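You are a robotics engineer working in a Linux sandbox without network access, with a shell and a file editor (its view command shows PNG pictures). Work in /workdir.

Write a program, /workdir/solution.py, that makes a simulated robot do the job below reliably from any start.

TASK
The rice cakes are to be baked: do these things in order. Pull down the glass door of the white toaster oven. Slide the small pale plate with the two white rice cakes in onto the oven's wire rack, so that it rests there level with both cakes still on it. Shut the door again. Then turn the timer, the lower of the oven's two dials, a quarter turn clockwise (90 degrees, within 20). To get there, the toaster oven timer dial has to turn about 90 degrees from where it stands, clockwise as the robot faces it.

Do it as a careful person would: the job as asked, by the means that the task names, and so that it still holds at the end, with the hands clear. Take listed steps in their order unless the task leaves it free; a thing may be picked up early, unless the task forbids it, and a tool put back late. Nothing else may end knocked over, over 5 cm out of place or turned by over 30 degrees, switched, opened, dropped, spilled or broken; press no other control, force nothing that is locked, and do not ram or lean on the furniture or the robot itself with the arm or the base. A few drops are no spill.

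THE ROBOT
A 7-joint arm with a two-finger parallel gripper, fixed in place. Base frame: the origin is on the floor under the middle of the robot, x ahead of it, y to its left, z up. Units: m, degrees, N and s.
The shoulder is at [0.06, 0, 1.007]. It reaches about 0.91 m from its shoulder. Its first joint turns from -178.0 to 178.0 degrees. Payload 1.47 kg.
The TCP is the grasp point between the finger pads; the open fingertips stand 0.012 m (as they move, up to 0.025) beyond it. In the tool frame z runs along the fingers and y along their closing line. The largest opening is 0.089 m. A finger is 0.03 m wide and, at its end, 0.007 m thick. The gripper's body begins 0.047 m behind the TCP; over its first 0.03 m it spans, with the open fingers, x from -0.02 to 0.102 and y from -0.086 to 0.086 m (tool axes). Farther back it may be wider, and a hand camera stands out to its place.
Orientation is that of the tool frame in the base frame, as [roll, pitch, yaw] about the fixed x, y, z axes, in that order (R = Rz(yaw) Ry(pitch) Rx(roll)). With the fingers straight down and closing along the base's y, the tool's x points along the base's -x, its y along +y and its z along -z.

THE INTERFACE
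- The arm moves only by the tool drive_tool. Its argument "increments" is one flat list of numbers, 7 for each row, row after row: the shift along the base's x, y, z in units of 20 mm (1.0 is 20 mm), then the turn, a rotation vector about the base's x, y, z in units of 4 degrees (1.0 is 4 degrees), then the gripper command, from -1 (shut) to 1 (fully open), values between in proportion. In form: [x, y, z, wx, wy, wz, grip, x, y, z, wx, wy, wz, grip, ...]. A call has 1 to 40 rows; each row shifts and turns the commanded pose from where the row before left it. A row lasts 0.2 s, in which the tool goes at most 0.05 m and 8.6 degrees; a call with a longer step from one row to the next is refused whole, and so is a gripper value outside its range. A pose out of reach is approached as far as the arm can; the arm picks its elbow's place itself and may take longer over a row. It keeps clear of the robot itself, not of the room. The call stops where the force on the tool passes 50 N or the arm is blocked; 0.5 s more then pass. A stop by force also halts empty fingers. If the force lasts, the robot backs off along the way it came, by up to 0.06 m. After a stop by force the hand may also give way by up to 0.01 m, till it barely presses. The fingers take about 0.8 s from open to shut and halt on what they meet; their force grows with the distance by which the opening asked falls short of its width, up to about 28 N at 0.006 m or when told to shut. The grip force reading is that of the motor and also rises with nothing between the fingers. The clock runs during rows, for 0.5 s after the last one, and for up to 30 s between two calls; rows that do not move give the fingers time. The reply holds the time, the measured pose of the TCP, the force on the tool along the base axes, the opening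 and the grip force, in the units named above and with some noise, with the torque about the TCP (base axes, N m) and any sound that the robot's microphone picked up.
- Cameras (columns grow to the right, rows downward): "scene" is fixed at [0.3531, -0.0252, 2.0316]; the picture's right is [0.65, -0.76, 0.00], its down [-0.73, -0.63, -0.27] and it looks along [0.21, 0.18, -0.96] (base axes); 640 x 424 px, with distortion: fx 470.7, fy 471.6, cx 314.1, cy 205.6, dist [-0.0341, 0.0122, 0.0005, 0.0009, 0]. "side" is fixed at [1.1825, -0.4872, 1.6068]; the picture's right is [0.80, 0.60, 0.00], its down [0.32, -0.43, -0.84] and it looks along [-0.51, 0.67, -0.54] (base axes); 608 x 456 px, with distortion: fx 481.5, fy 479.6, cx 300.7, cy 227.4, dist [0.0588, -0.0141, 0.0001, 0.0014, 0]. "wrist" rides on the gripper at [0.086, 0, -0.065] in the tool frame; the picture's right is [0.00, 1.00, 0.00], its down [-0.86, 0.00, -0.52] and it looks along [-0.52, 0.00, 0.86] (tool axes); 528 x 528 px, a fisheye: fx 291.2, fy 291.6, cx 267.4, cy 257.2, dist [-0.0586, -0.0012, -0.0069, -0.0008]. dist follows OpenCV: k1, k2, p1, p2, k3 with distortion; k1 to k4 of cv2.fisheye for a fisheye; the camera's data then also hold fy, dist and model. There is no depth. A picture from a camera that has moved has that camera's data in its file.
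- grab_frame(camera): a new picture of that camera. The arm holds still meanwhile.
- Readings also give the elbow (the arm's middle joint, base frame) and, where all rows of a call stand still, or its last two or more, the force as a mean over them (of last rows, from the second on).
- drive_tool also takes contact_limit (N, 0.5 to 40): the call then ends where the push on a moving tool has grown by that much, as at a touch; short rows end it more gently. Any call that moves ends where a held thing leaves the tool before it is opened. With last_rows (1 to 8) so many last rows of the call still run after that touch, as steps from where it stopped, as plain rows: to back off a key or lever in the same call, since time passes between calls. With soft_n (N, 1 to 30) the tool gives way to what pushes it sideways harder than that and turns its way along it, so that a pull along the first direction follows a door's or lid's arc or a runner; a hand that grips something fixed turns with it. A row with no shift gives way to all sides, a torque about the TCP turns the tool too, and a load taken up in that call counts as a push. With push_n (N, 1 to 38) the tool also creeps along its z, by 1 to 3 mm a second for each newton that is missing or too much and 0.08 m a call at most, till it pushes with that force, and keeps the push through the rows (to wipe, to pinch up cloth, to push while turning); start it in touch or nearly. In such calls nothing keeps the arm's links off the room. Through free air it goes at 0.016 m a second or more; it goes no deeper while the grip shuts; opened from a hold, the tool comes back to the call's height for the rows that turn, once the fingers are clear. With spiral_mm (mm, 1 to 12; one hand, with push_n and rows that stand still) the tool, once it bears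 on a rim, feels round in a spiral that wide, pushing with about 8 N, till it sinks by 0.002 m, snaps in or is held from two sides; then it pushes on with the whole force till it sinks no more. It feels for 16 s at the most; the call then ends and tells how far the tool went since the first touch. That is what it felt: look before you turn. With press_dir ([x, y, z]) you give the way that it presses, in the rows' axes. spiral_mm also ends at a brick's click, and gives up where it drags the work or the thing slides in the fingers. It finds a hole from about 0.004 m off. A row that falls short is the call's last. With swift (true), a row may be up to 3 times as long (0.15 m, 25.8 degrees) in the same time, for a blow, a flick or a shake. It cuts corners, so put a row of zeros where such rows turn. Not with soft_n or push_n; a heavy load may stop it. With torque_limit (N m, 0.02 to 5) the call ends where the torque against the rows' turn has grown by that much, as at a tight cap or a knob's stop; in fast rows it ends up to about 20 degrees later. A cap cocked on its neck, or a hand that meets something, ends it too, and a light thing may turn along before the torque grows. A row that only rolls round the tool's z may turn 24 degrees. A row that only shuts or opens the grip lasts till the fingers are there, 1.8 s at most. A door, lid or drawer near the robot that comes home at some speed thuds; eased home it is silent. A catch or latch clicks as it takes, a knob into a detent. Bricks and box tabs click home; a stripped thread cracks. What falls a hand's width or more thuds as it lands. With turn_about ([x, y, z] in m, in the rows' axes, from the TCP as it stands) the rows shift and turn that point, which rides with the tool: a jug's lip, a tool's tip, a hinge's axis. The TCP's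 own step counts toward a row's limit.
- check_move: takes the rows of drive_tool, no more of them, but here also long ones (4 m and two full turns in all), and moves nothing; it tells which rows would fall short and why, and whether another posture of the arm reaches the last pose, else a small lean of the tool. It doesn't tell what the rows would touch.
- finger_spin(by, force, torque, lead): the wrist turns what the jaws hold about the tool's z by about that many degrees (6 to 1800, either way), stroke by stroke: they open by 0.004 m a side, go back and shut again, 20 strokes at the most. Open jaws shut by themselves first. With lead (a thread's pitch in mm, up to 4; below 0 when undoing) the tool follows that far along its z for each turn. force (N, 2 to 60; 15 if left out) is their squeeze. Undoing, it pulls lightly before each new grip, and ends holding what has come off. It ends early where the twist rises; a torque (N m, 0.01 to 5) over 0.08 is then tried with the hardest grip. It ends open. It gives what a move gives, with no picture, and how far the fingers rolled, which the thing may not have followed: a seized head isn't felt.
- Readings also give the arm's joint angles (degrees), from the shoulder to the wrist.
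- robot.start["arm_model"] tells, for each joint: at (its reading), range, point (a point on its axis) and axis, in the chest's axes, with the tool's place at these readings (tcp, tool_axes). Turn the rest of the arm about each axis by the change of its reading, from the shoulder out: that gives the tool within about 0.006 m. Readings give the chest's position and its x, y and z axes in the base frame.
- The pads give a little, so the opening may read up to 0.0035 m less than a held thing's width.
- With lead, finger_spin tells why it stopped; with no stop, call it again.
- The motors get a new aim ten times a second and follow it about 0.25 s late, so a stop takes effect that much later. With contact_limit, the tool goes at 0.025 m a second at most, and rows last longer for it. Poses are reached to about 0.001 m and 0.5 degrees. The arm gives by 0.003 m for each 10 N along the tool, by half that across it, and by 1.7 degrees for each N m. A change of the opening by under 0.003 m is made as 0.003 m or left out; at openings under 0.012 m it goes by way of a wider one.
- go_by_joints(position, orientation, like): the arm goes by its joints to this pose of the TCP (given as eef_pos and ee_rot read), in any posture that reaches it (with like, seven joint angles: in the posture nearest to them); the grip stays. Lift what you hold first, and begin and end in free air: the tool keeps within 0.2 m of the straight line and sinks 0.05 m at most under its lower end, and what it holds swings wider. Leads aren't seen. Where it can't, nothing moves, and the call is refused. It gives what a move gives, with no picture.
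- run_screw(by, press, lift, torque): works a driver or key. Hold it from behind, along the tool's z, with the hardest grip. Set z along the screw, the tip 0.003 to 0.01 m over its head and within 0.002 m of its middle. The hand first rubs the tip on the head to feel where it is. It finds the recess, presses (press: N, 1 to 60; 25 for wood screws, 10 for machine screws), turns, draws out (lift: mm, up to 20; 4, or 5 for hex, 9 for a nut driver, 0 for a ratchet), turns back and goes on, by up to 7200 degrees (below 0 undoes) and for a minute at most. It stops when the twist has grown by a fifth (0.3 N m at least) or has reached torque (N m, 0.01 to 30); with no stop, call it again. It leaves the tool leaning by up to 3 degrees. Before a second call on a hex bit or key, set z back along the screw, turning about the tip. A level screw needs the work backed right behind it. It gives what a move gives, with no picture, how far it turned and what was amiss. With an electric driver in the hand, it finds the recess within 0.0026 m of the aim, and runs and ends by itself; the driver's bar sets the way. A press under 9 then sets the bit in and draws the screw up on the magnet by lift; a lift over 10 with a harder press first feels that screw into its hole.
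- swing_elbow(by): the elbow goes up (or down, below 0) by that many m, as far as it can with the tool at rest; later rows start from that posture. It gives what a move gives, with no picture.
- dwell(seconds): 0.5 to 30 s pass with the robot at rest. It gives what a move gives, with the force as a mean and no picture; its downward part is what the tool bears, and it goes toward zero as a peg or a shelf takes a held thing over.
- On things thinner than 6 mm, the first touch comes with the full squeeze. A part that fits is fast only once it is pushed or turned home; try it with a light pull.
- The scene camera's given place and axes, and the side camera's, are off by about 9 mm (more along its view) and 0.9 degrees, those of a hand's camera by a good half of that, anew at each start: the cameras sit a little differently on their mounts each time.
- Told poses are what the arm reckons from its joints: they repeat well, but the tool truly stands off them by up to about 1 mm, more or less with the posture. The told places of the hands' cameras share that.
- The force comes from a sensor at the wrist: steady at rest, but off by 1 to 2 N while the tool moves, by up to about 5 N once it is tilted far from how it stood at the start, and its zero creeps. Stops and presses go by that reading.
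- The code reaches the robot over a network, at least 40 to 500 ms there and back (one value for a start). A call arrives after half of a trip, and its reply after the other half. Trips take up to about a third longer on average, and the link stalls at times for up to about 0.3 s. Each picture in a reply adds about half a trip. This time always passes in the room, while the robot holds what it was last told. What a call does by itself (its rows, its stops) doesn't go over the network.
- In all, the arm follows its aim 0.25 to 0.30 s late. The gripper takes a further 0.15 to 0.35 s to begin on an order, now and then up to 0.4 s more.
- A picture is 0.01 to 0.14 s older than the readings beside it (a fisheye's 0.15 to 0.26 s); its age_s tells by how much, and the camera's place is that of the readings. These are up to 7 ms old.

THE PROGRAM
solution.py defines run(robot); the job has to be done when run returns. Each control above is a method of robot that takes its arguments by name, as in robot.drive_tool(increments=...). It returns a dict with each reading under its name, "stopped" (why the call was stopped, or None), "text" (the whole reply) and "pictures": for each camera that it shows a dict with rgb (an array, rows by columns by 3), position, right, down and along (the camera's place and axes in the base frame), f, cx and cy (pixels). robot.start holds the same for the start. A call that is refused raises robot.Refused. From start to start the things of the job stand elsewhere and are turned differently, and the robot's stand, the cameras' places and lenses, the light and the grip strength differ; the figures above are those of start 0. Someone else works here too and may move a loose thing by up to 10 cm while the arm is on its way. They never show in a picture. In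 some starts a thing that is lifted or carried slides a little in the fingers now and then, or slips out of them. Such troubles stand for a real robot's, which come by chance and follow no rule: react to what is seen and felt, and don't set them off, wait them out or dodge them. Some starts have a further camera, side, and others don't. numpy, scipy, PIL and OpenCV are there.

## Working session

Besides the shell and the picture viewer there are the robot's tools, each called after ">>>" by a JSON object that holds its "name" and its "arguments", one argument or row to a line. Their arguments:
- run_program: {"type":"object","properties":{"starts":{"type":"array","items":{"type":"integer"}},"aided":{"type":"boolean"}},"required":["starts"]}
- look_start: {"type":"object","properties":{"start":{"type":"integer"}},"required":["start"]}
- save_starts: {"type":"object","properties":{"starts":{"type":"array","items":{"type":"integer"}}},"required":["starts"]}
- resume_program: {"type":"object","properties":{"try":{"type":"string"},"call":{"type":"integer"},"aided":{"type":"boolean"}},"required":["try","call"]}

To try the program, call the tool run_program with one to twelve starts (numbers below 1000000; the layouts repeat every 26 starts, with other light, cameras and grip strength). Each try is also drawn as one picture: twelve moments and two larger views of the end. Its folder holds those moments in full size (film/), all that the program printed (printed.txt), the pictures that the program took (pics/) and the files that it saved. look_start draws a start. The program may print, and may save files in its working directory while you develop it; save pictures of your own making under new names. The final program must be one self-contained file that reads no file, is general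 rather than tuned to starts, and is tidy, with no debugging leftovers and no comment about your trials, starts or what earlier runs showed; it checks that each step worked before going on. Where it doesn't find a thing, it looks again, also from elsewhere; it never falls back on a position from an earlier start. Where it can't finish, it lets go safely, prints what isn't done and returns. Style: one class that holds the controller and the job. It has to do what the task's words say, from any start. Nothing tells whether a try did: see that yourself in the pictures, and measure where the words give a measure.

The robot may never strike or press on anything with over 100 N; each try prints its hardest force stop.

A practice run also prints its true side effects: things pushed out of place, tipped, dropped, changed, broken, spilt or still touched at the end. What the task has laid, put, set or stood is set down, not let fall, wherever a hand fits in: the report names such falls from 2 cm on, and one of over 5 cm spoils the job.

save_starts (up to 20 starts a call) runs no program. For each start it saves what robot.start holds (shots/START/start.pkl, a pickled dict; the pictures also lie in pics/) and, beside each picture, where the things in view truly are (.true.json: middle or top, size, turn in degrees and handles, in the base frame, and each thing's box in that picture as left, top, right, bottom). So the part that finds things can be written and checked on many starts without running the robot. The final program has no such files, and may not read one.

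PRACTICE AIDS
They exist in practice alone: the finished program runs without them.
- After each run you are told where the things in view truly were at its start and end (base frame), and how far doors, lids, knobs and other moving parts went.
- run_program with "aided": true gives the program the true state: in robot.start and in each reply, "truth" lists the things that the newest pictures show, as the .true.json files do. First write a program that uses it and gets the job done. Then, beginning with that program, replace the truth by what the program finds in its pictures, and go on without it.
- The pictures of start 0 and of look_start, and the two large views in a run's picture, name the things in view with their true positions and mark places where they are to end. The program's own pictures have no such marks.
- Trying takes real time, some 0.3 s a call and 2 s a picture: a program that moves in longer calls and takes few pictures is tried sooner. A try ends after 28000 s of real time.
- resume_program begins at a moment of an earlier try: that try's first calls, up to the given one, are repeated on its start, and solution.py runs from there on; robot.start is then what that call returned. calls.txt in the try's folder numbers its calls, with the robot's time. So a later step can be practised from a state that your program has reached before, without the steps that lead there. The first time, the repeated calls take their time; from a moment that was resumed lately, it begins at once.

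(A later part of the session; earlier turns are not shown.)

View /workdir/pics/m0.png

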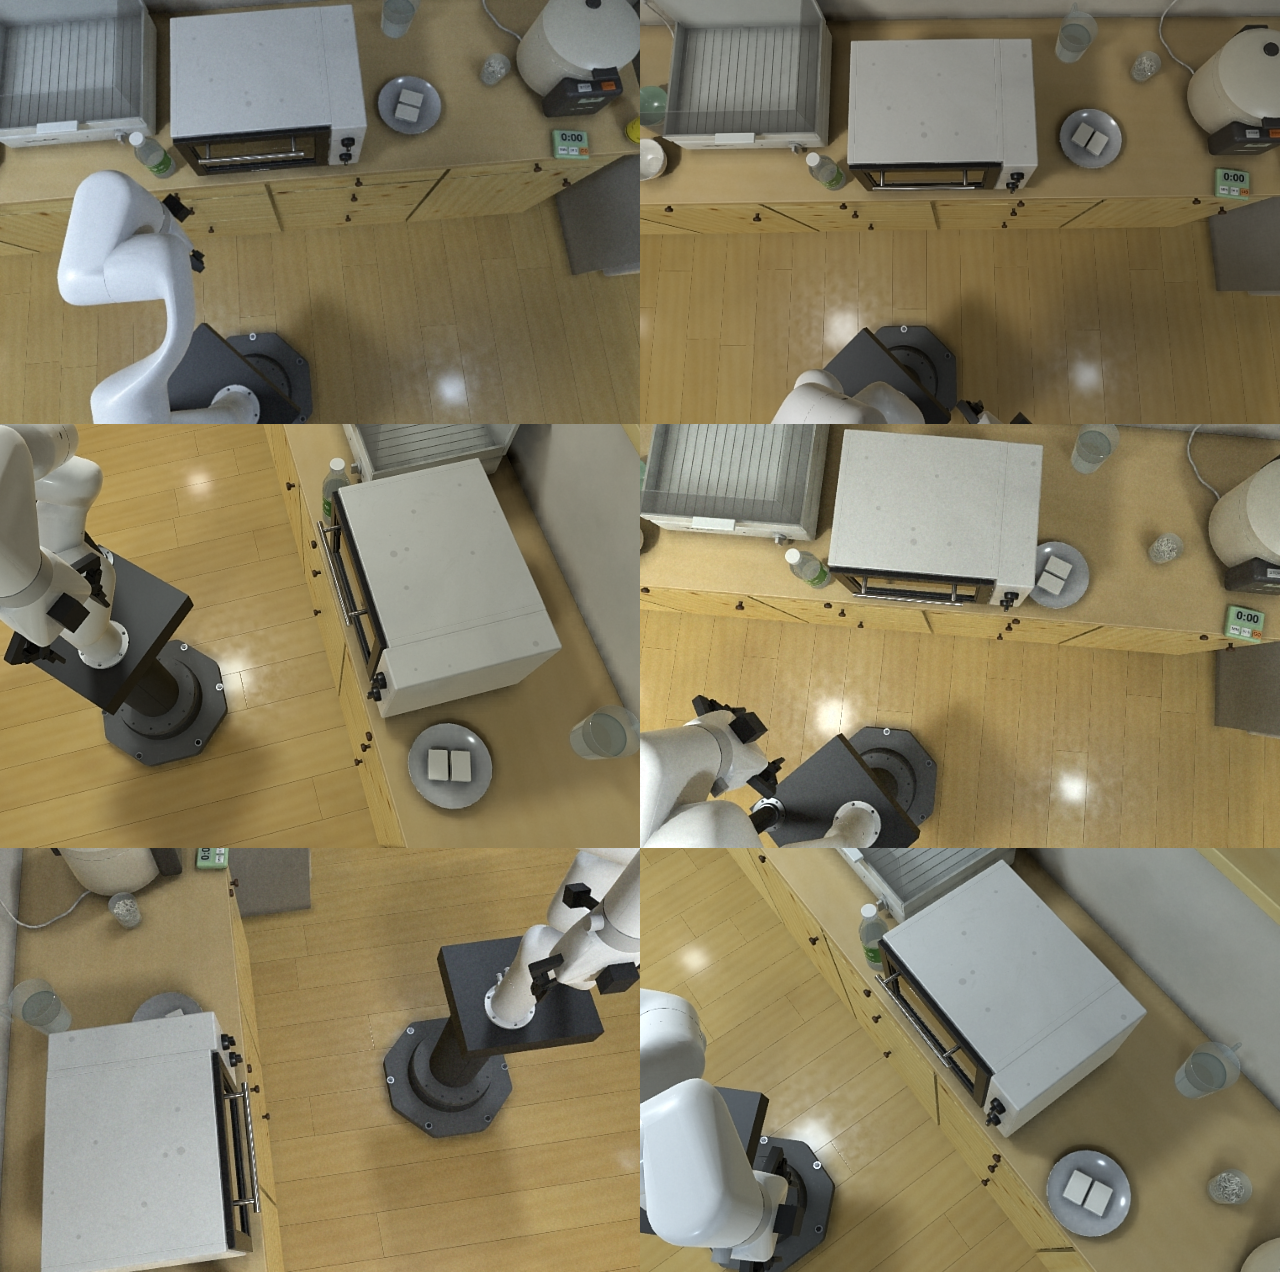

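View /workdir/pics/m6.png

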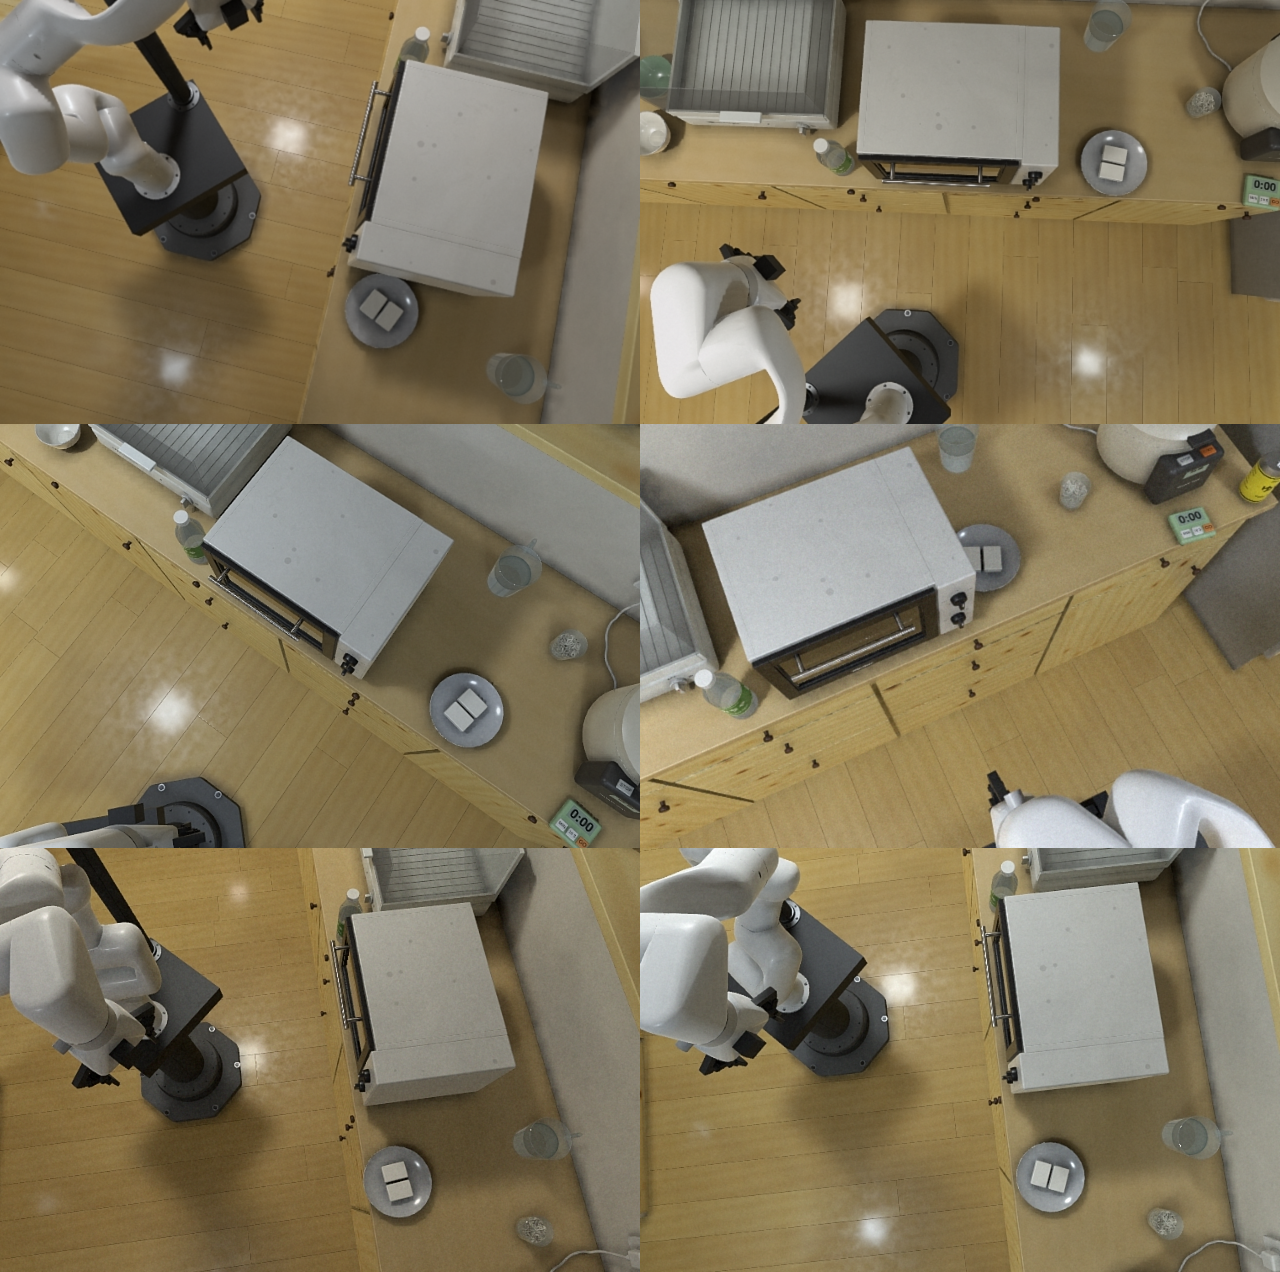

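View /workdir/pics/m12.png

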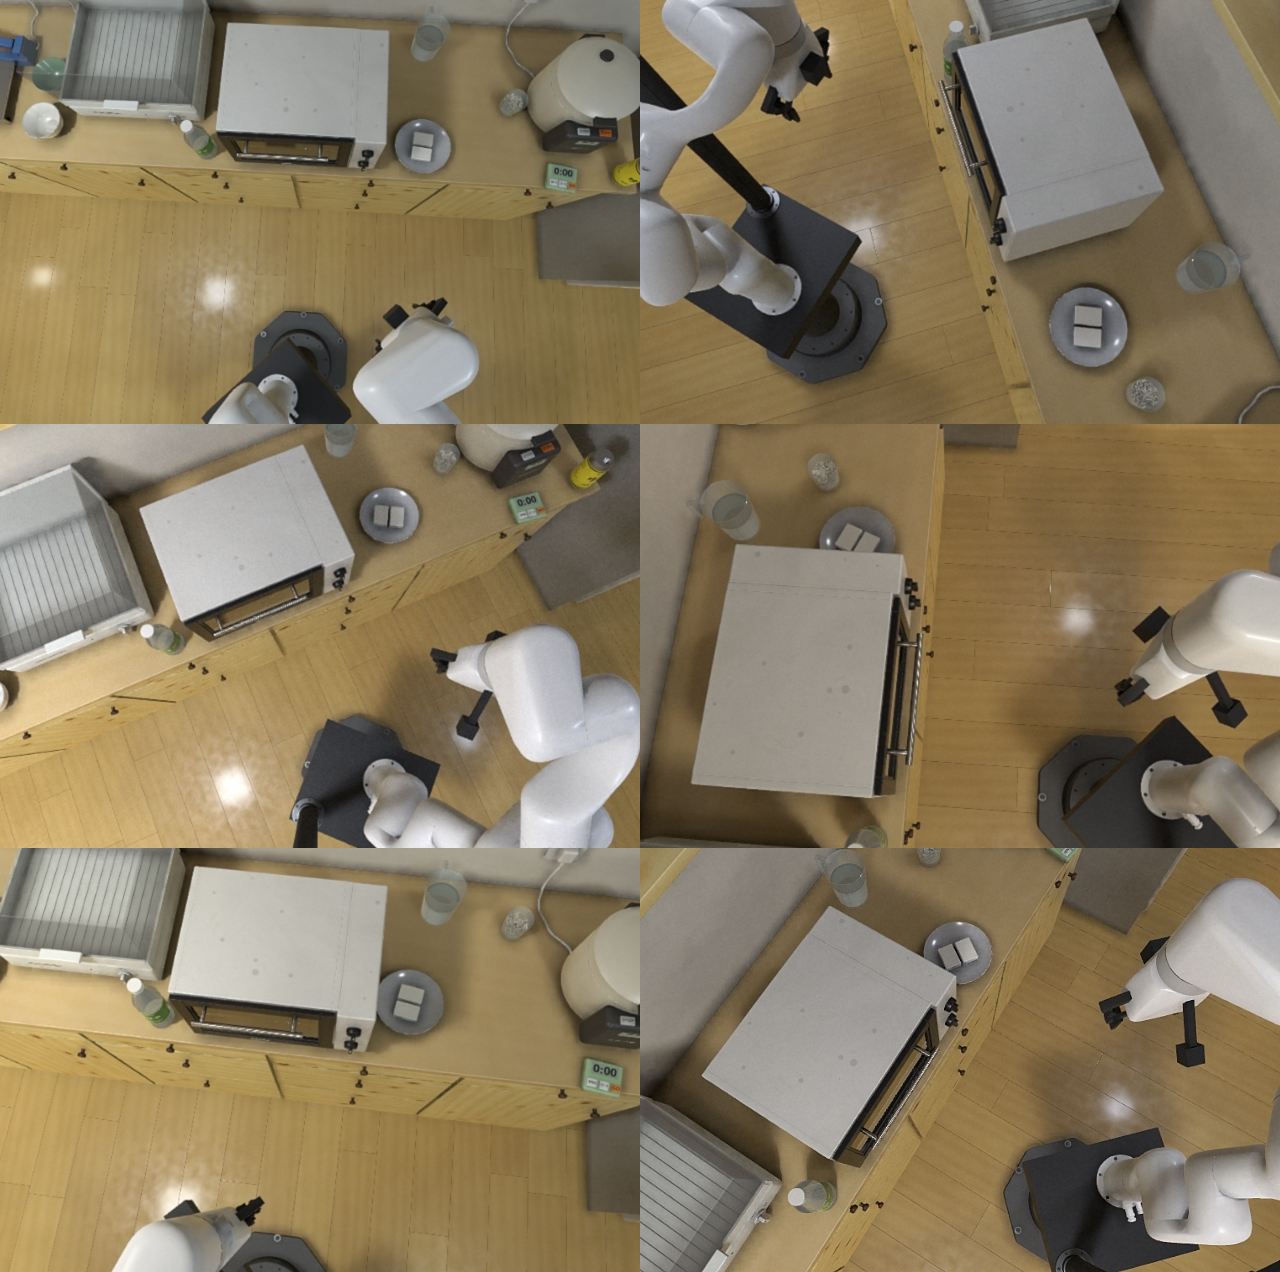

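```bash
cd /workdir; cat > cams.py <<'E'
import pickle,json,glob,os,numpy as np
from scipy.spatial.transform import Rotation as Ro
np.set_printoptions(precision=3,suppress=True,linewidth=200)
for i in sorted(int(x) for x in os.listdir('shots')):
    s=pickle.load(open(f'shots/{i}/start.pkl','rb'))
    R=Ro.from_euler('xyz',s['ee_rot'],degrees=True).as_matrix()
    w=s['pictures']['wrist']
    print(i,R.T@(w['position']-s['eef_pos']),'r',R.T@w['right'],'al',R.T@w['along'],w['f'],w['model'],w['rgb'].shape, s['joint angles'] if 'joint angles' in s else list(s))
    for c in ('scene','side'):
        w=s['pictures'][c]; print('      ',c,w['position'],w['along'],w['f'],w['model'],w['rgb'].shape)
E
python3 cams.py
python3 -c "
from PIL import Image
import numpy as np
W=Image.new('RGB',(400*4,400*3))
for j,i in enumerate([1,2,3,4,5,6,8,9,12,14,15,17]):
    im=Image.open(f'shots/{i}/pics/000_wrist.png'); im.thumbnail((400,400)); W.paste(im,((j%4)*400,(j//4)*400))
W.save(f'pics/w.png')
"
```

```text
0 [ 0.087 -0.001 -0.064] r [ 0.  1. -0.] al [-0.519  0.     0.855] 291.2 fisheye (528, 528, 3) [45.2, -15.1, 0.1, 85.7, 0.0, 109.5, -134.7]
       scene [ 0.353 -0.025  2.032] [ 0.206  0.177 -0.962] 470.7 radial (424, 640, 3)
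       side [ 1.183 -0.487  1.607] [-0.509  0.673 -0.537] 481.5 radial (456, 608, 3)
1 [ 0.086  0.    -0.064] r [0.001 1.    0.002] al [-0.518 -0.001  0.855] 291.2 fisheye (528, 528, 3) [-98.5, -35.5, 32.8, 80.1, 23.8, 128.4, 124.6]
       scene [0.406 0.106 2.091] [ 0.128  0.125 -0.984] 469.1 radial (424, 640, 3)
       side [ 0.621 -0.563  1.852] [ 0.001  0.731 -0.682] 546.2 radial (456, 608, 3)
2 [ 0.086 -0.001 -0.064] r [-0.     1.     0.001] al [-0.517 -0.001  0.856] 291.2 fisheye (528, 528, 3) [-93.3, -37.3, 33.5, 77.7, 26.5, 131.5, 132.8]
       scene [ 0.748 -0.115  2.002] [-0.181  0.3   -0.937] 536.9 radial (424, 640, 3)
       side [ 0.514 -0.676  2.086] [ 0.056  0.687 -0.725] 607.2 radial (456, 608, 3)
3 [ 0.086 -0.    -0.064] r [ 0.  1. -0.] al [-0.517  0.     0.856] 291.2 fisheye (528, 528, 3) [58.3, -16.2, 0.3, 72.2, 0.2, 124.0, -121.3]
       scene [0.488 0.108 2.035] [ 0.073  0.088 -0.994] 474.7 radial (424, 640, 3)
       side [ 1.002 -0.428  2.159] [-0.332  0.47  -0.818] 607.2 radial (456, 608, 3)
4 [ 0.087  0.    -0.064] r [ 0.  1. -0.] al [-0.518  0.     0.856] 291.2 fisheye (528, 528, 3) [-35.7, -18.2, 1.6, 72.8, 0.7, 125.4, 146.2]
       scene [ 0.598 -0.531  2.03 ] [-0.351  0.048 -0.935] 560.3 radial (424, 640, 3)
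       side [-0.525 -0.349  1.698] [ 0.781 -0.189 -0.595] 502.9 radial (456, 608, 3)
5 [ 0.083 -0.    -0.06 ] r [-0.  1.  0.] al [-0.519 -0.     0.855] 291.2 fisheye (528, 528, 3) [-117.8, -44.8, 48.8, 78.2, 41.5, 126.8, 129.1]
       scene [ 0.645 -0.087  2.028] [-0.042  0.328 -0.944] 560.3 radial (424, 640, 3)
       side [ 1.174 -0.339  1.73 ] [-0.552  0.448 -0.704] 402.1 radial (456, 608, 3)
6 [ 0.087 -0.    -0.064] r [0.    1.    0.001] al [-0.518 -0.     0.855] 291.2 fisheye (528, 528, 3) [84.9, -19.0, 0.3, 84.5, 0.2, 114.5, -94.8]
       scene [0.524 0.202 2.03 ] [-0.14   0.087 -0.986] 491.9 radial (424, 640, 3)
       side [ 0.532 -0.463  1.611] [-0.167  0.842 -0.513] 559.4 radial (456, 608, 3)
7 [ 0.085 -0.    -0.064] r [ 0.001  1.    -0.001] al [-0.517  0.001  0.856] 291.2 fisheye (528, 528, 3) [67.5, -11.9, 0.6, 82.6, 0.2, 109.3, -111.8]
       scene [0.445 0.149 2.075] [ 0.086  0.093 -0.992] 474.1 radial (424, 640, 3)
       side [ 1.057 -0.491  2.155] [-0.344  0.477 -0.809] 607.2 radial (456, 608, 3)
8 [ 0.086  0.    -0.064] r [-0.002  1.    -0.001] al [-0.517 -0.     0.856] 291.2 fisheye (528, 528, 3) [-77.1, -15.9, 1.5, 74.8, 0.7, 121.2, 104.7]
       scene [ 0.198 -0.528  2.067] [ 0.213 -0.035 -0.976] 524.5 radial (424, 640, 3)
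       side [ 0.601 -0.065  1.876] [-0.254 -0.451 -0.856] 582.6 radial (456, 608, 3)
9 [ 0.086  0.    -0.064] r [-0.  1.  0.] al [-0.517 -0.     0.856] 291.2 fisheye (528, 528, 3) [-29.1, -15.4, -14.2, 85.3, -3.9, 109.6, 135.9]
       scene [ 0.368 -0.294  1.996] [-0.15  -0.322 -0.935] 560.3 radial (424, 640, 3)
       side [-0.527 -0.62   1.664] [ 0.784  0.022 -0.621] 452.9 radial (456, 608, 3)
10 [ 0.086  0.    -0.064] r [ 0.001  1.    -0.001] al [-0.517  0.001  0.856] 291.2 fisheye (528, 528, 3) [-43.2, -14.8, 17.3, 78.6, 4.8, 115.5, 155.6]
       scene [ 0.75  -0.095  1.999] [-0.185  0.239 -0.953] 446.5 radial (424, 640, 3)
       side [ 1.089 -0.533  1.552] [-0.511  0.684 -0.52 ] 441.2 radial (456, 608, 3)
11 [ 0.087 -0.    -0.064] r [ 0.001  1.    -0.001] al [-0.518  0.002  0.855] 291.2 fisheye (528, 528, 3) [-95.9, -39.5, 32.3, 84.5, 25.4, 127.5, 126.3]
       scene [0.667 0.045 2.072] [-0.073  0.095 -0.993] 474.6 radial (424, 640, 3)
       side [ 1.095 -0.577  1.6  ] [-0.468  0.698 -0.542] 457.6 radial (456, 608, 3)
12 [ 0.086  0.001 -0.064] r [-0.001  1.     0.002] al [-0.516 -0.002  0.857] 291.2 fisheye (528, 528, 3) [-88.2, -7.9, -0.2, 78.6, -0.1, 109.3, 91.6]
       scene [ 0.265 -0.331  2.005] [ 0.121 -0.105 -0.987] 391.8 radial (424, 640, 3)
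       side [0.57  0.129 1.696] [-0.227 -0.682 -0.696] 599.2 radial (456, 608, 3)
13 [ 0.086  0.    -0.064] r [ 0.002  1.    -0.   ] al [-0.517  0.001  0.856] 291.2 fisheye (528, 528, 3) [79.6, -19.8, 0.2, 84.8, 0.1, 114.9, -100.2]
       scene [0.562 0.002 2.05 ] [-0.167  0.304 -0.938] 535.3 radial (424, 640, 3)
       side [-0.309  0.467  1.729] [ 0.697 -0.152 -0.701] 607.2 radial (456, 608, 3)
14 [ 0.086  0.    -0.064] r [ 0.  1. -0.] al [-0.518  0.     0.855] 291.2 fisheye (528, 528, 3) [82.1, -33.6, -32.9, 76.9, -23.0, 129.9, -141.5]
       scene [0.165 0.258 2.069] [ 0.167  0.07  -0.984] 454.2 radial (424, 640, 3)
       side [-0.383  0.434  1.649] [ 0.789 -0.126 -0.601] 607.2 radial (456, 608, 3)
15 [ 0.086  0.    -0.064] r [0. 1. 0.] al [-0.517 -0.     0.856] 291.2 fisheye (528, 528, 3) [87.1, -38.6, -31.8, 85.0, -24.2, 126.7, -133.8]
       scene [0.372 0.351 2.02 ] [ 0.201 -0.175 -0.964] 560.3 radial (424, 640, 3)
       side [ 0.614 -0.454  1.851] [-0.025  0.695 -0.719] 555.8 radial (456, 608, 3)
16 [ 0.086 -0.001 -0.064] r [ 0.001  1.    -0.   ] al [-0.518  0.001  0.855] 291.2 fisheye (528, 528, 3) [-52.2, -22.0, -1.3, 84.2, -0.5, 117.8, 126.4]
       scene [ 0.193 -0.377  2.029] [ 0.203 -0.16  -0.966] 503.9 radial (424, 640, 3)
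       side [-0.624 -0.818  1.881] [ 0.788  0.223 -0.573] 607.2 radial (456, 608, 3)
17 [ 0.087  0.    -0.064] r [-0.001  1.     0.   ] al [-0.515 -0.001  0.857] 291.2 fisheye (528, 528, 3) [78.7, -25.8, -31.6, 71.1, -17.3, 129.9, -141.6]
       scene [0.127 0.396 2.006] [ 0.254 -0.065 -0.965] 512.6 radial (424, 640, 3)
       side [-0.634  0.53   1.824] [ 0.787 -0.168 -0.593] 607.2 radial (456, 608, 3)
18 [ 0.087  0.    -0.064] r [0. 1. 0.] al [-0.516 -0.     0.857] 291.2 fisheye (528, 528, 3) [-102.4, -18.5, -0.3, 88.7, -0.1, 109.9, 77.2]
       scene [ 0.221 -0.385  2.086] [ 0.087 -0.103 -0.991] 447.1 radial (424, 640, 3)
       side [-0.324 -0.617  1.88 ] [ 0.679  0.047 -0.733] 563.1 radial (456, 608, 3)
19 [ 0.086  0.001 -0.064] r [ 0.003  1.    -0.   ] al [-0.517  0.001  0.856] 291.2 fisheye (528, 528, 3) [41.9, -15.6, -0.1, 86.1, 0.0, 109.5, -138.2]
       scene [ 0.762 -0.075  1.992] [-0.2    0.235 -0.951] 503.7 radial (424, 640, 3)
       side [ 0.601 -0.649  2.089] [-0.02   0.671 -0.741] 607.2 radial (456, 608, 3)
```

View /workdir/pics/w.png

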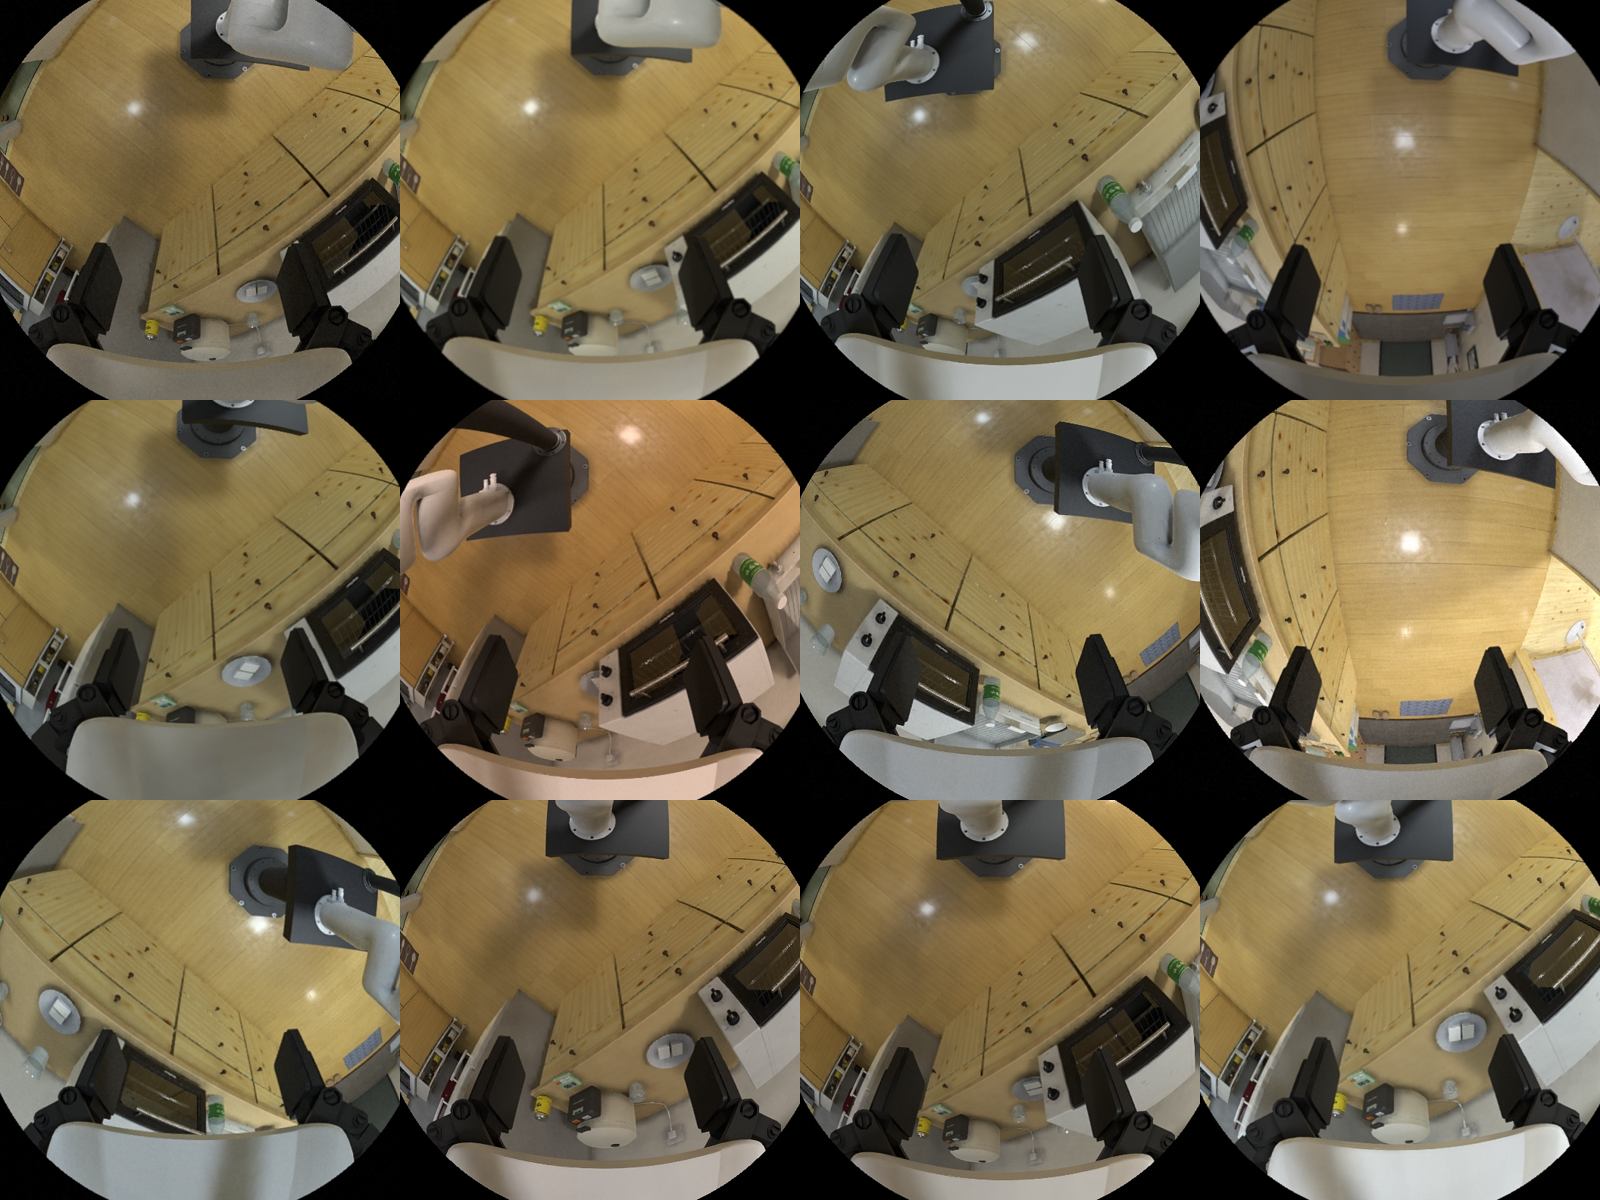

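```bash
cd /workdir; cat > geo.py <<'E'
import numpy as np, cv2, pickle
from scipy.spatial.transform import Rotation as Ro
def project(cam,P):
    P=np.atleast_2d(np.asarray(P,float))-np.array(cam['position'])
    x=P@np.array(cam['right']);y=P@np.array(cam['down']);z=P@np.array(cam['along'])
    d=np.array(cam.get('dist',[0]*5),float)
    if cam.get('model')=='fisheye':
        r=np.hypot(x,y)+1e-12;t=np.arctan2(r,z);t2=t*t
        s=t*(1+t2*(d[0]+t2*(d[1]+t2*(d[2]+t2*d[3]))))/r
        u,v=x*s,y*s
    else:
        x=x/z;y=y/z;r2=x*x+y*y;k=1+r2*(d[0]+r2*(d[1]+r2*d[4]))
        u=x*k+2*d[2]*x*y+d[3]*(r2+2*x*x);v=y*k+d[2]*(r2+2*y*y)+2*d[3]*x*y
    return np.stack([cam['f']*u+cam['cx'],cam.get('fy',cam['f'])*v+cam['cy']],-1)
def rays(cam,uv):
    uv=np.atleast_2d(np.asarray(uv,float))
    u=(uv[:,0]-cam['cx'])/cam['f'];v=(uv[:,1]-cam['cy'])/cam.get('fy',cam['f'])
    d=np.array(cam.get('dist',[0]*5),float)
    if cam.get('model')=='fisheye':
        td=np.hypot(u,v)+1e-12;t=td.copy()
        for _ in range(20):
            t2=t*t;t=td/(1+t2*(d[0]+t2*(d[1]+t2*(d[2]+t2*d[3]))))
        x,y,z=u/td*np.sin(t),v/td*np.sin(t),np.cos(t)
    else:
        x,y=u.copy(),v.copy()
        for _ in range(20):
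            r2=x*x+y*y;k=1+r2*(d[0]+r2*(d[1]+r2*d[4]))
            x,y=(u-2*d[2]*x*y-d[3]*(r2+2*x*x))/k,(v-d[2]*(r2+2*y*y)-2*d[3]*x*y)/k
        z=np.ones_like(x)
    D=x[:,None]*np.array(cam['right'])+y[:,None]*np.array(cam['down'])+z[:,None]*np.array(cam['along'])
    return D/np.linalg.norm(D,axis=1,keepdims=True)
def tri(cams,uvs):
    A=np.zeros((3,3));b=np.zeros(3)
    for c,uv in zip(cams,uvs):
        d=rays(c,uv)[0];M=np.eye(3)-np.outer(d,d);A+=M;b+=M@np.array(c['position'])
    return np.linalg.solve(A,b)
def load(i): return pickle.load(open(f'/workdir/shots/{i}/start.pkl','rb'))
E
python3 -c "
from geo import *
from PIL import Image
W=Image.new('RGB',(400*4,400*3))
k=0
for i in range(20):
  s=load(i)
  for c in ('side',):
    cam=s['pictures'][c]
    uv=project(cam,np.array(s['eef_pos'])+[0,0,0.12])[0]
    print(i,uv)
    if -20<uv[0]<630 and -30<uv[1]<480 and k<12:
        im=Image.fromarray(cam['rgb']).crop((int(uv[0])-100,int(uv[1])-100,int(uv[0])+100,int(uv[1])+100)).resize((400,400),Image.BICUBIC)
        from PIL import ImageDraw
        ImageDraw.Draw(im).text((5,5),str(i),fill=(255,0,0))
        W.paste(im,((k%4)*400,(k//4)*400));k+=1
W.save('pics/h.png')
"
```

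```text
0 [183.85141627  49.43903721]
1 [ 25.79353056 232.84997932]
2 [134.00480215 238.21495331]
3 [164.44131119  16.47544813]
4 [35.98121895 70.82126805]
5 [164.66739756  89.01437979]
6 [106.58079538  66.48438396]
7 [202.49139412   4.42216912]
8 [585.93357612 106.82199954]
9 [116.15818872  74.70155741]
10 [106.39266447  67.59555113]
11 [89.67971195 63.38855838]
12 [574.04990135  43.32709249]
13 [381.24713233 150.10936055]
14 [ 5.40598152e+02 -2.43602386e-03]
15 [ 72.26299869 181.99458673]
16 [110.05439989 133.90934547]
17 [446.98932002  55.16032992]
18 [ 41.4313682  330.09428422]
19 [162.07331703 136.05484549]
```

View /workdir/pics/h.png

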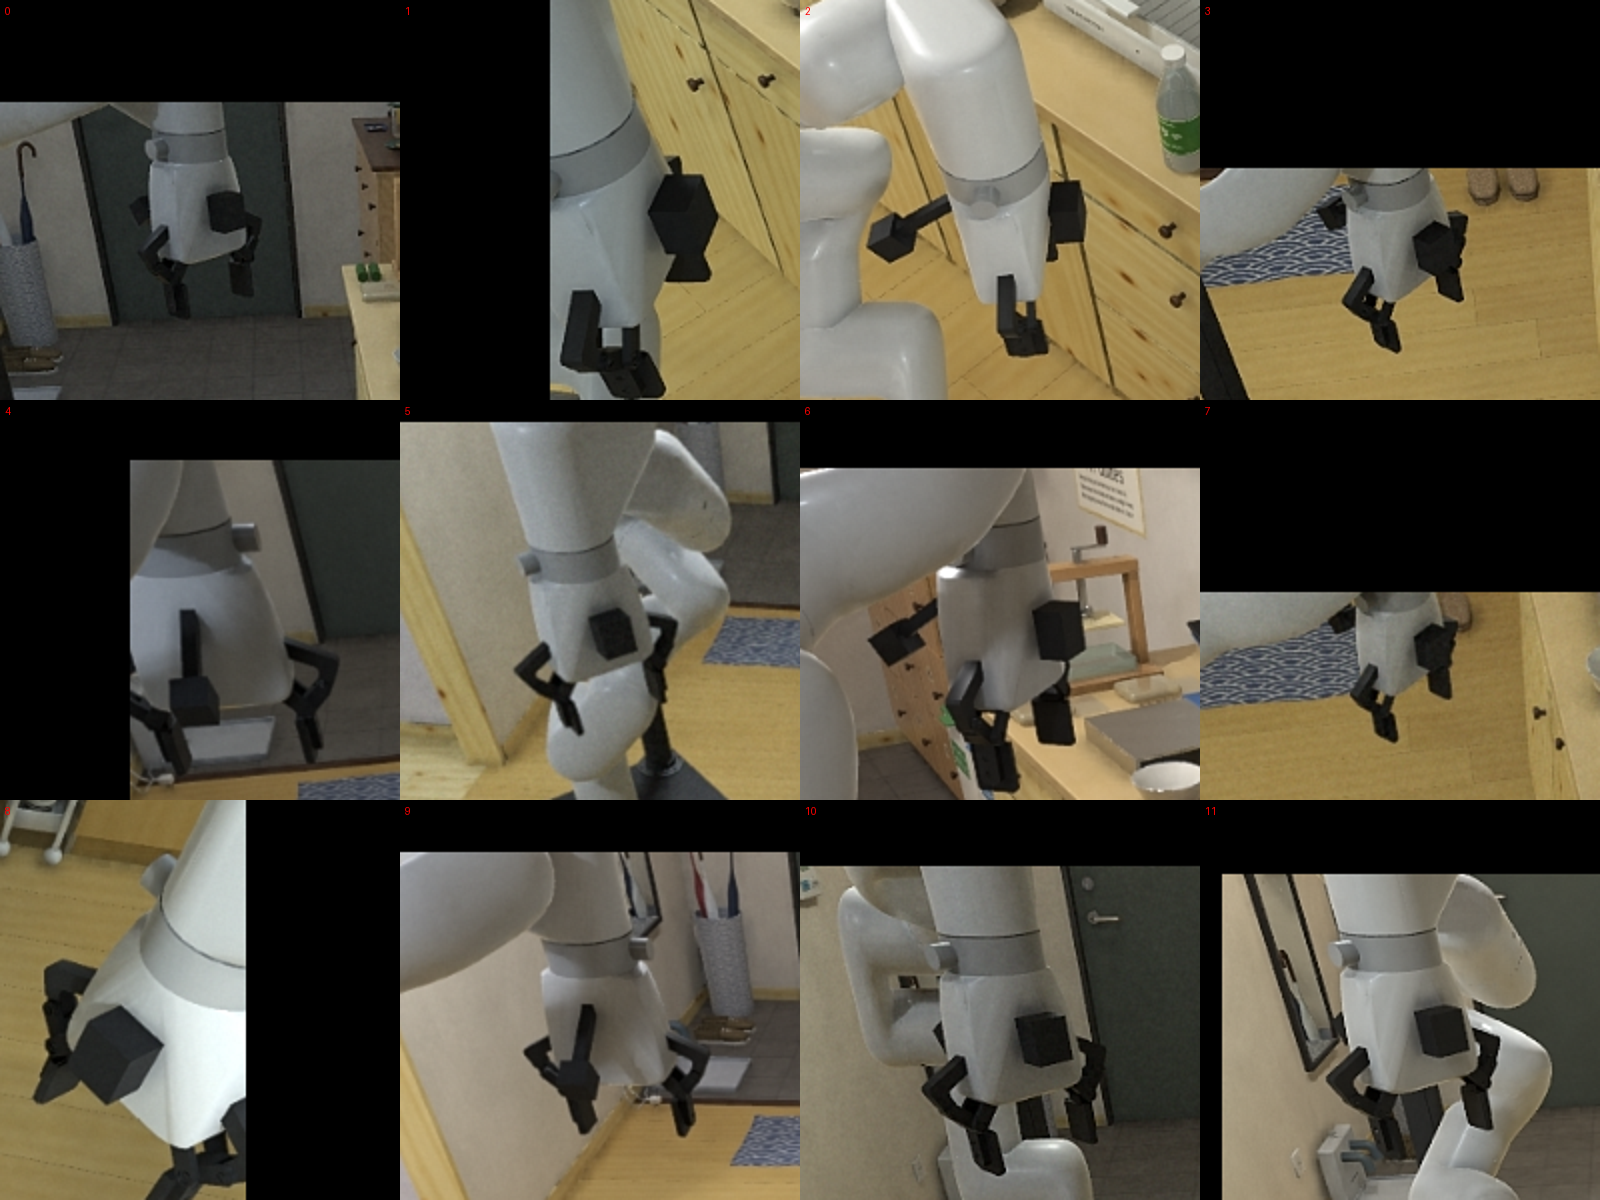

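```bash
cd /workdir; cat > devlib.py <<'E'
import numpy as np, cv2, pickle, time
from scipy.spatial.transform import Rotation as Ro
np.set_printoptions(precision=4,suppress=True,linewidth=200)
def unit(v): v=np.asarray(v,float); return v/np.linalg.norm(v)
class Dev:
    def __init__(s,robot):
        s.r=robot; s.last=robot.start; s.grip=1.0; s.T={}; s.n=0; s.take(robot.start)
    def take(s,rep):
        s.last=rep; s.p=np.array(rep['eef_pos']); s.R=Ro.from_euler('xyz',rep['ee_rot'],degrees=True).as_matrix()
        tr=rep.get('truth')
        if tr:
            if isinstance(tr,dict): tr=tr.get('things',[])
            for t in tr: s.T[t['name']]=t
        return rep
    def frame(s):
        d=s.T['toaster oven door']; a=unit(d['axis']); 
        s.F=np.array([a,[-a[1],a[0],0],[0,0,1]]).T; s.O=np.array(d['pivot']); s.O[2]=0.85
    def W(s,q): return s.O+s.F@np.asarray(q,float)
    def L(s,p): return s.F.T@(np.asarray(p)-s.O)
    def ori(s,pitch,yaw=0,roll=0):
        # roll 0: camera up; roll +90: camera to the right
        R0=np.array([[0,0,1],[1,0,0],[0,1,0]]).T
        return s.F@Ro.from_euler('z',yaw,degrees=True).as_matrix()@Ro.from_euler('x',-pitch,degrees=True).as_matrix()@R0@Ro.from_euler('z',roll,degrees=True).as_matrix()
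    def rows(s,poses,step=0.03,turn=6,grip=None):
        if grip is not None: s.grip=grip
        p,R=s.p,s.R; out=[]
        for q,Q in poses:
            q=np.asarray(q,float); w=Ro.from_matrix(Q@R.T).as_rotvec(degrees=True)
            n=max(1,int(np.ceil(max(np.linalg.norm(q-p)/step,np.linalg.norm(w)/turn))))
            out+=[list((q-p)/n/0.02)+list(w/n/4)+[s.grip]]*n; p,R=q,Q
        return out
    def go(s,poses,step=0.03,turn=6,grip=None,still=0,**kw):
        rows=s.rows(poses,step,turn,grip)+[[0]*6+[s.grip]]*still
        for k in range(0,len(rows),40):
            rep=s.take(s.r.drive_tool(increments=[float(x) for r in rows[k:k+40] for x in r],**kw))
            if rep['stopped']: break
        s.show(poses[-1] if poses else None); return rep
    def show(s,goal=None):
        r=s.last; e=''
        if goal is not None: e=f"err {np.linalg.norm(goal[0]-s.p)*1000:.1f}mm {np.degrees(Ro.from_matrix(goal[1]@s.R.T).magnitude()):.1f}deg"
        print(f"t={r['time']} L={s.L(s.p)} F={s.F.T@np.array(r['wrist_force'])} Tq={s.F.T@np.array(r['ft_torque'])} op={r['opening']} gf={r['gripper_force']} {e} stop={r['stopped']} pics={list(r.get('pictures',{}))} q={[l for l in r['text'].split(chr(10)) if l.startswith(('joint','sound'))]} door={s.T['toaster oven door']['now'] if 'toaster oven door' in s.T else None}")
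    def setgrip(s,w,n=1):
        s.grip=float(np.clip(2*w/0.089-1,-1,1)); s.take(s.r.drive_tool(increments=([0.]*6+[s.grip])*n)); s.show()
    def pic(s,c='wrist'):
        return s.take(s.r.grab_frame(camera=c))['pictures'][c]
E
cat > body.py <<'E'
def run(robot):
    d=Dev(robot); d.frame(); print(robot.start['truth']); print([m for m in dir(robot) if not m.startswith('_')])
    d.show()
    rep=d.go([(d.W([-0.04,-0.20,0.40]),d.R)]); print(rep['text']); print(rep.keys())
    tgt=(d.W([-0.04,-0.17,0.25]),d.ori(30,0,0))
    w=Ro.from_matrix(tgt[1]@d.R.T).as_rotvec(degrees=True)
    rep=robot.check_move(increments=[float(x) for x in list((tgt[0]-d.p)/0.02)+list(w/4)+[1]]); print(rep)
    rep=d.take(robot.go_by_joints(position=list(tgt[0]),orientation=list(Ro.from_matrix(tgt[1]).as_euler('xyz',degrees=True)))); print(rep['text']); d.show(tgt)
    rep=robot.grab_frame(camera='wrist'); print(rep['text'],rep.keys())
    d.pic('scene');d.pic('side')
    d.go([(d.W([0.0,-0.15,0.15]),d.ori(-10,0,0))],still=2); d.pic()
    d.go([(d.W([0.17,-0.10,0.10]),d.ori(0,0,0))],still=2); d.pic()
    d.go([(d.W([0.17,-0.10,0.10]),d.ori(0,-20,90))],still=2); d.pic()
    d.go([(d.W([0.30,-0.08,0.12]),d.ori(30,-25,0))],still=2); d.pic()
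    d.go([(d.W([0.30,-0.04,0.04]),d.ori(20,-25,90))],still=2); d.pic();d.pic('scene');d.pic('side')
E
cat devlib.py body.py > solution.py
```

```text
(no output)
```

>>> {"name": "run_program", "arguments": {
  "starts": [0],
  "aided": true
}}

```text
start 0: the program crashed; ended at 5 s after 5 calls; force stops 0; side effects: none; picture: runs/002_start0/film.png
truly, at the start (base frame, m): toaster oven door middle [0.564, 0.336, 0.988], turned to -0.0 degrees (shut 0.0, open 88.0); small plate middle [0.951, 0.156, 0.862], turned -157.0 degrees; toaster oven timer dial middle [0.703, 0.178, 0.94], turned to 0.0 degrees (shut 0.0, open 270.0); bottle cap middle [0.403, 0.545, 1.045], turned -45.0 degrees; empty tea bottle middle [0.403, 0.545, 0.95], turned -45.0 degrees
truly, at the end (base frame, m): toaster oven door middle [0.564, 0.336, 0.988], turned to -0.0 degrees (shut 0.0, open 88.0); small plate middle [0.951, 0.156, 0.862], turned -157.0 degrees; toaster oven timer dial middle [0.703, 0.178, 0.94], turned to 0.0 degrees (shut 0.0, open 270.0); toaster oven temperature dial middle [0.703, 0.178, 1.035], turned to 0.0 degrees (shut 0.0, open 270.0); bottle cap middle [0.403, 0.545, 1.045], turned -45.0 degrees; empty tea bottle middle [0.403, 0.545, 0.95], turned -45.0 degrees
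truly, parts that move: toaster oven door turns from 0 (shut) to 88 (open) degrees: -0 at the start, -0 to -0 on the way, -0 at the end; toaster oven timer dial turns from 0 (shut) to 270 (open) degrees: 0 at the start, 0 to 0 on the way, 0 at the end; toaster oven temperature dial turns from 0 (shut) to 270 (open) degrees: 0 at the start, 0 to 0 on the way, 0 at the end
oints allow a turn about the tool's z of", 'chest position', 'chest axes', 'truth', 'pictures'])
{'stopped': None, 'text': 'every row is in reach', 'every row is in reach': '', 'truth': [{'name': 'toaster oven door', 'centre': [0.564, 0.336, 0.988], 'handles': [[0.531, 0.308, 1.078]], 'moves': 'turns', 'axis': [0.71, -0.71, 0.0], 'pivot': [0.592, 0.309, 0.872], 'now': -0.0, 'shut_open': [0.0, 88.0]}, {'name': 'small plate', 'centre': [0.951, 0.156, 0.862], 'size': [0.165, 0.167, 0.024], 'yaw': -157.0, 'tilt': 0, 'foot_top_z': [0.85, 0.874]}, {'name': 'toaster oven timer dial', 'centre': [0.703, 0.178, 0.94], 'handles': [[0.704, 0.179, 0.94]], 'moves': 'turns', 'axis': [0.71, 0.71, 0.0], 'pivot': [0.71, 0.185, 0.94], 'now': 0.0, 'shut_open': [0.0, 270.0]}, {'name': 'toaster oven temperature dial', 'centre': [0.703, 0.178, 1.035], 'handles': [[0.704, 0.179, 1.035]], 'moves': 'turns', 'axis': [0.71, 0.71, 0.0], 'pivot': [0.71, 0.185, 1.035], 'now': 0.0, 'shut_open': [0.0, 270.0]}, {'name': 'bottle cap', 'centre': [0.403, 0.545, 1.045], 'size': [0.032, 0.032, 0.016], 'yaw': -45.0, 'tilt': 0, 'foot_top_z': [1.037, 1.053]}], 'pictures': {}}
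time: 4.2
eef_pos: [0.4438, 0.2168, 1.0998]
ee_rot: [179.8, -60.3, 45.0]
wrist_force: [0.1, 0.1, 0.3]
ft_torque: [-0.03, 0.03, 0.0]
opening: 0.0889
gripper_force: 0.0
joint angles: [10.2, -40.0, 16.2, 150.9, 77.0, 24.9, -77.5]
elbow: [-0.0901, -0.0121, 1.2638]
chest position: [0.0001, 0.0001, 1.0071]
chest axes: [[1.0, 0.0, 0.0], [0.0, 1.0, 0.0], [0.0, 0.0, 1.0]]
t=4.2 L=[-0.0396 -0.17    0.2498] F=[-0.      0.1414  0.3   ] Tq=[-0.0424  0.      0.    ] op=0.0889 gf=0.0 err 0.4mm 0.4deg stop=None pics=[] q=['joint angles: [10.2, -40.0, 16.2, 150.9, 77.0, 24.9, -77.5]'] door=-0.0
taken dict_keys(['stopped', 'text', 'taken', 'truth', 'pictures'])
Traceback (most recent call last):
  File "solution.py", line 55, in run
    d.pic('scene');d.pic('side')
    ~~~~~^^^^^^^^^
  File "solution.py", line 45, in pic
    return s.take(s.r.grab_frame(camera=c))['pictures'][c]
           ~~~~~~^^^^^^^^^^^^^^^^^^^^^^^^^^
  File "solution.py", line 9, in take
    s.last=rep; s.p=np.array(rep['eef_pos']); s.R=Ro.from_euler('xyz',rep['ee_rot'],degrees=True).as_matrix()
                             ~~~^^^^^^^^^^^
KeyError: 'eef_pos'
```

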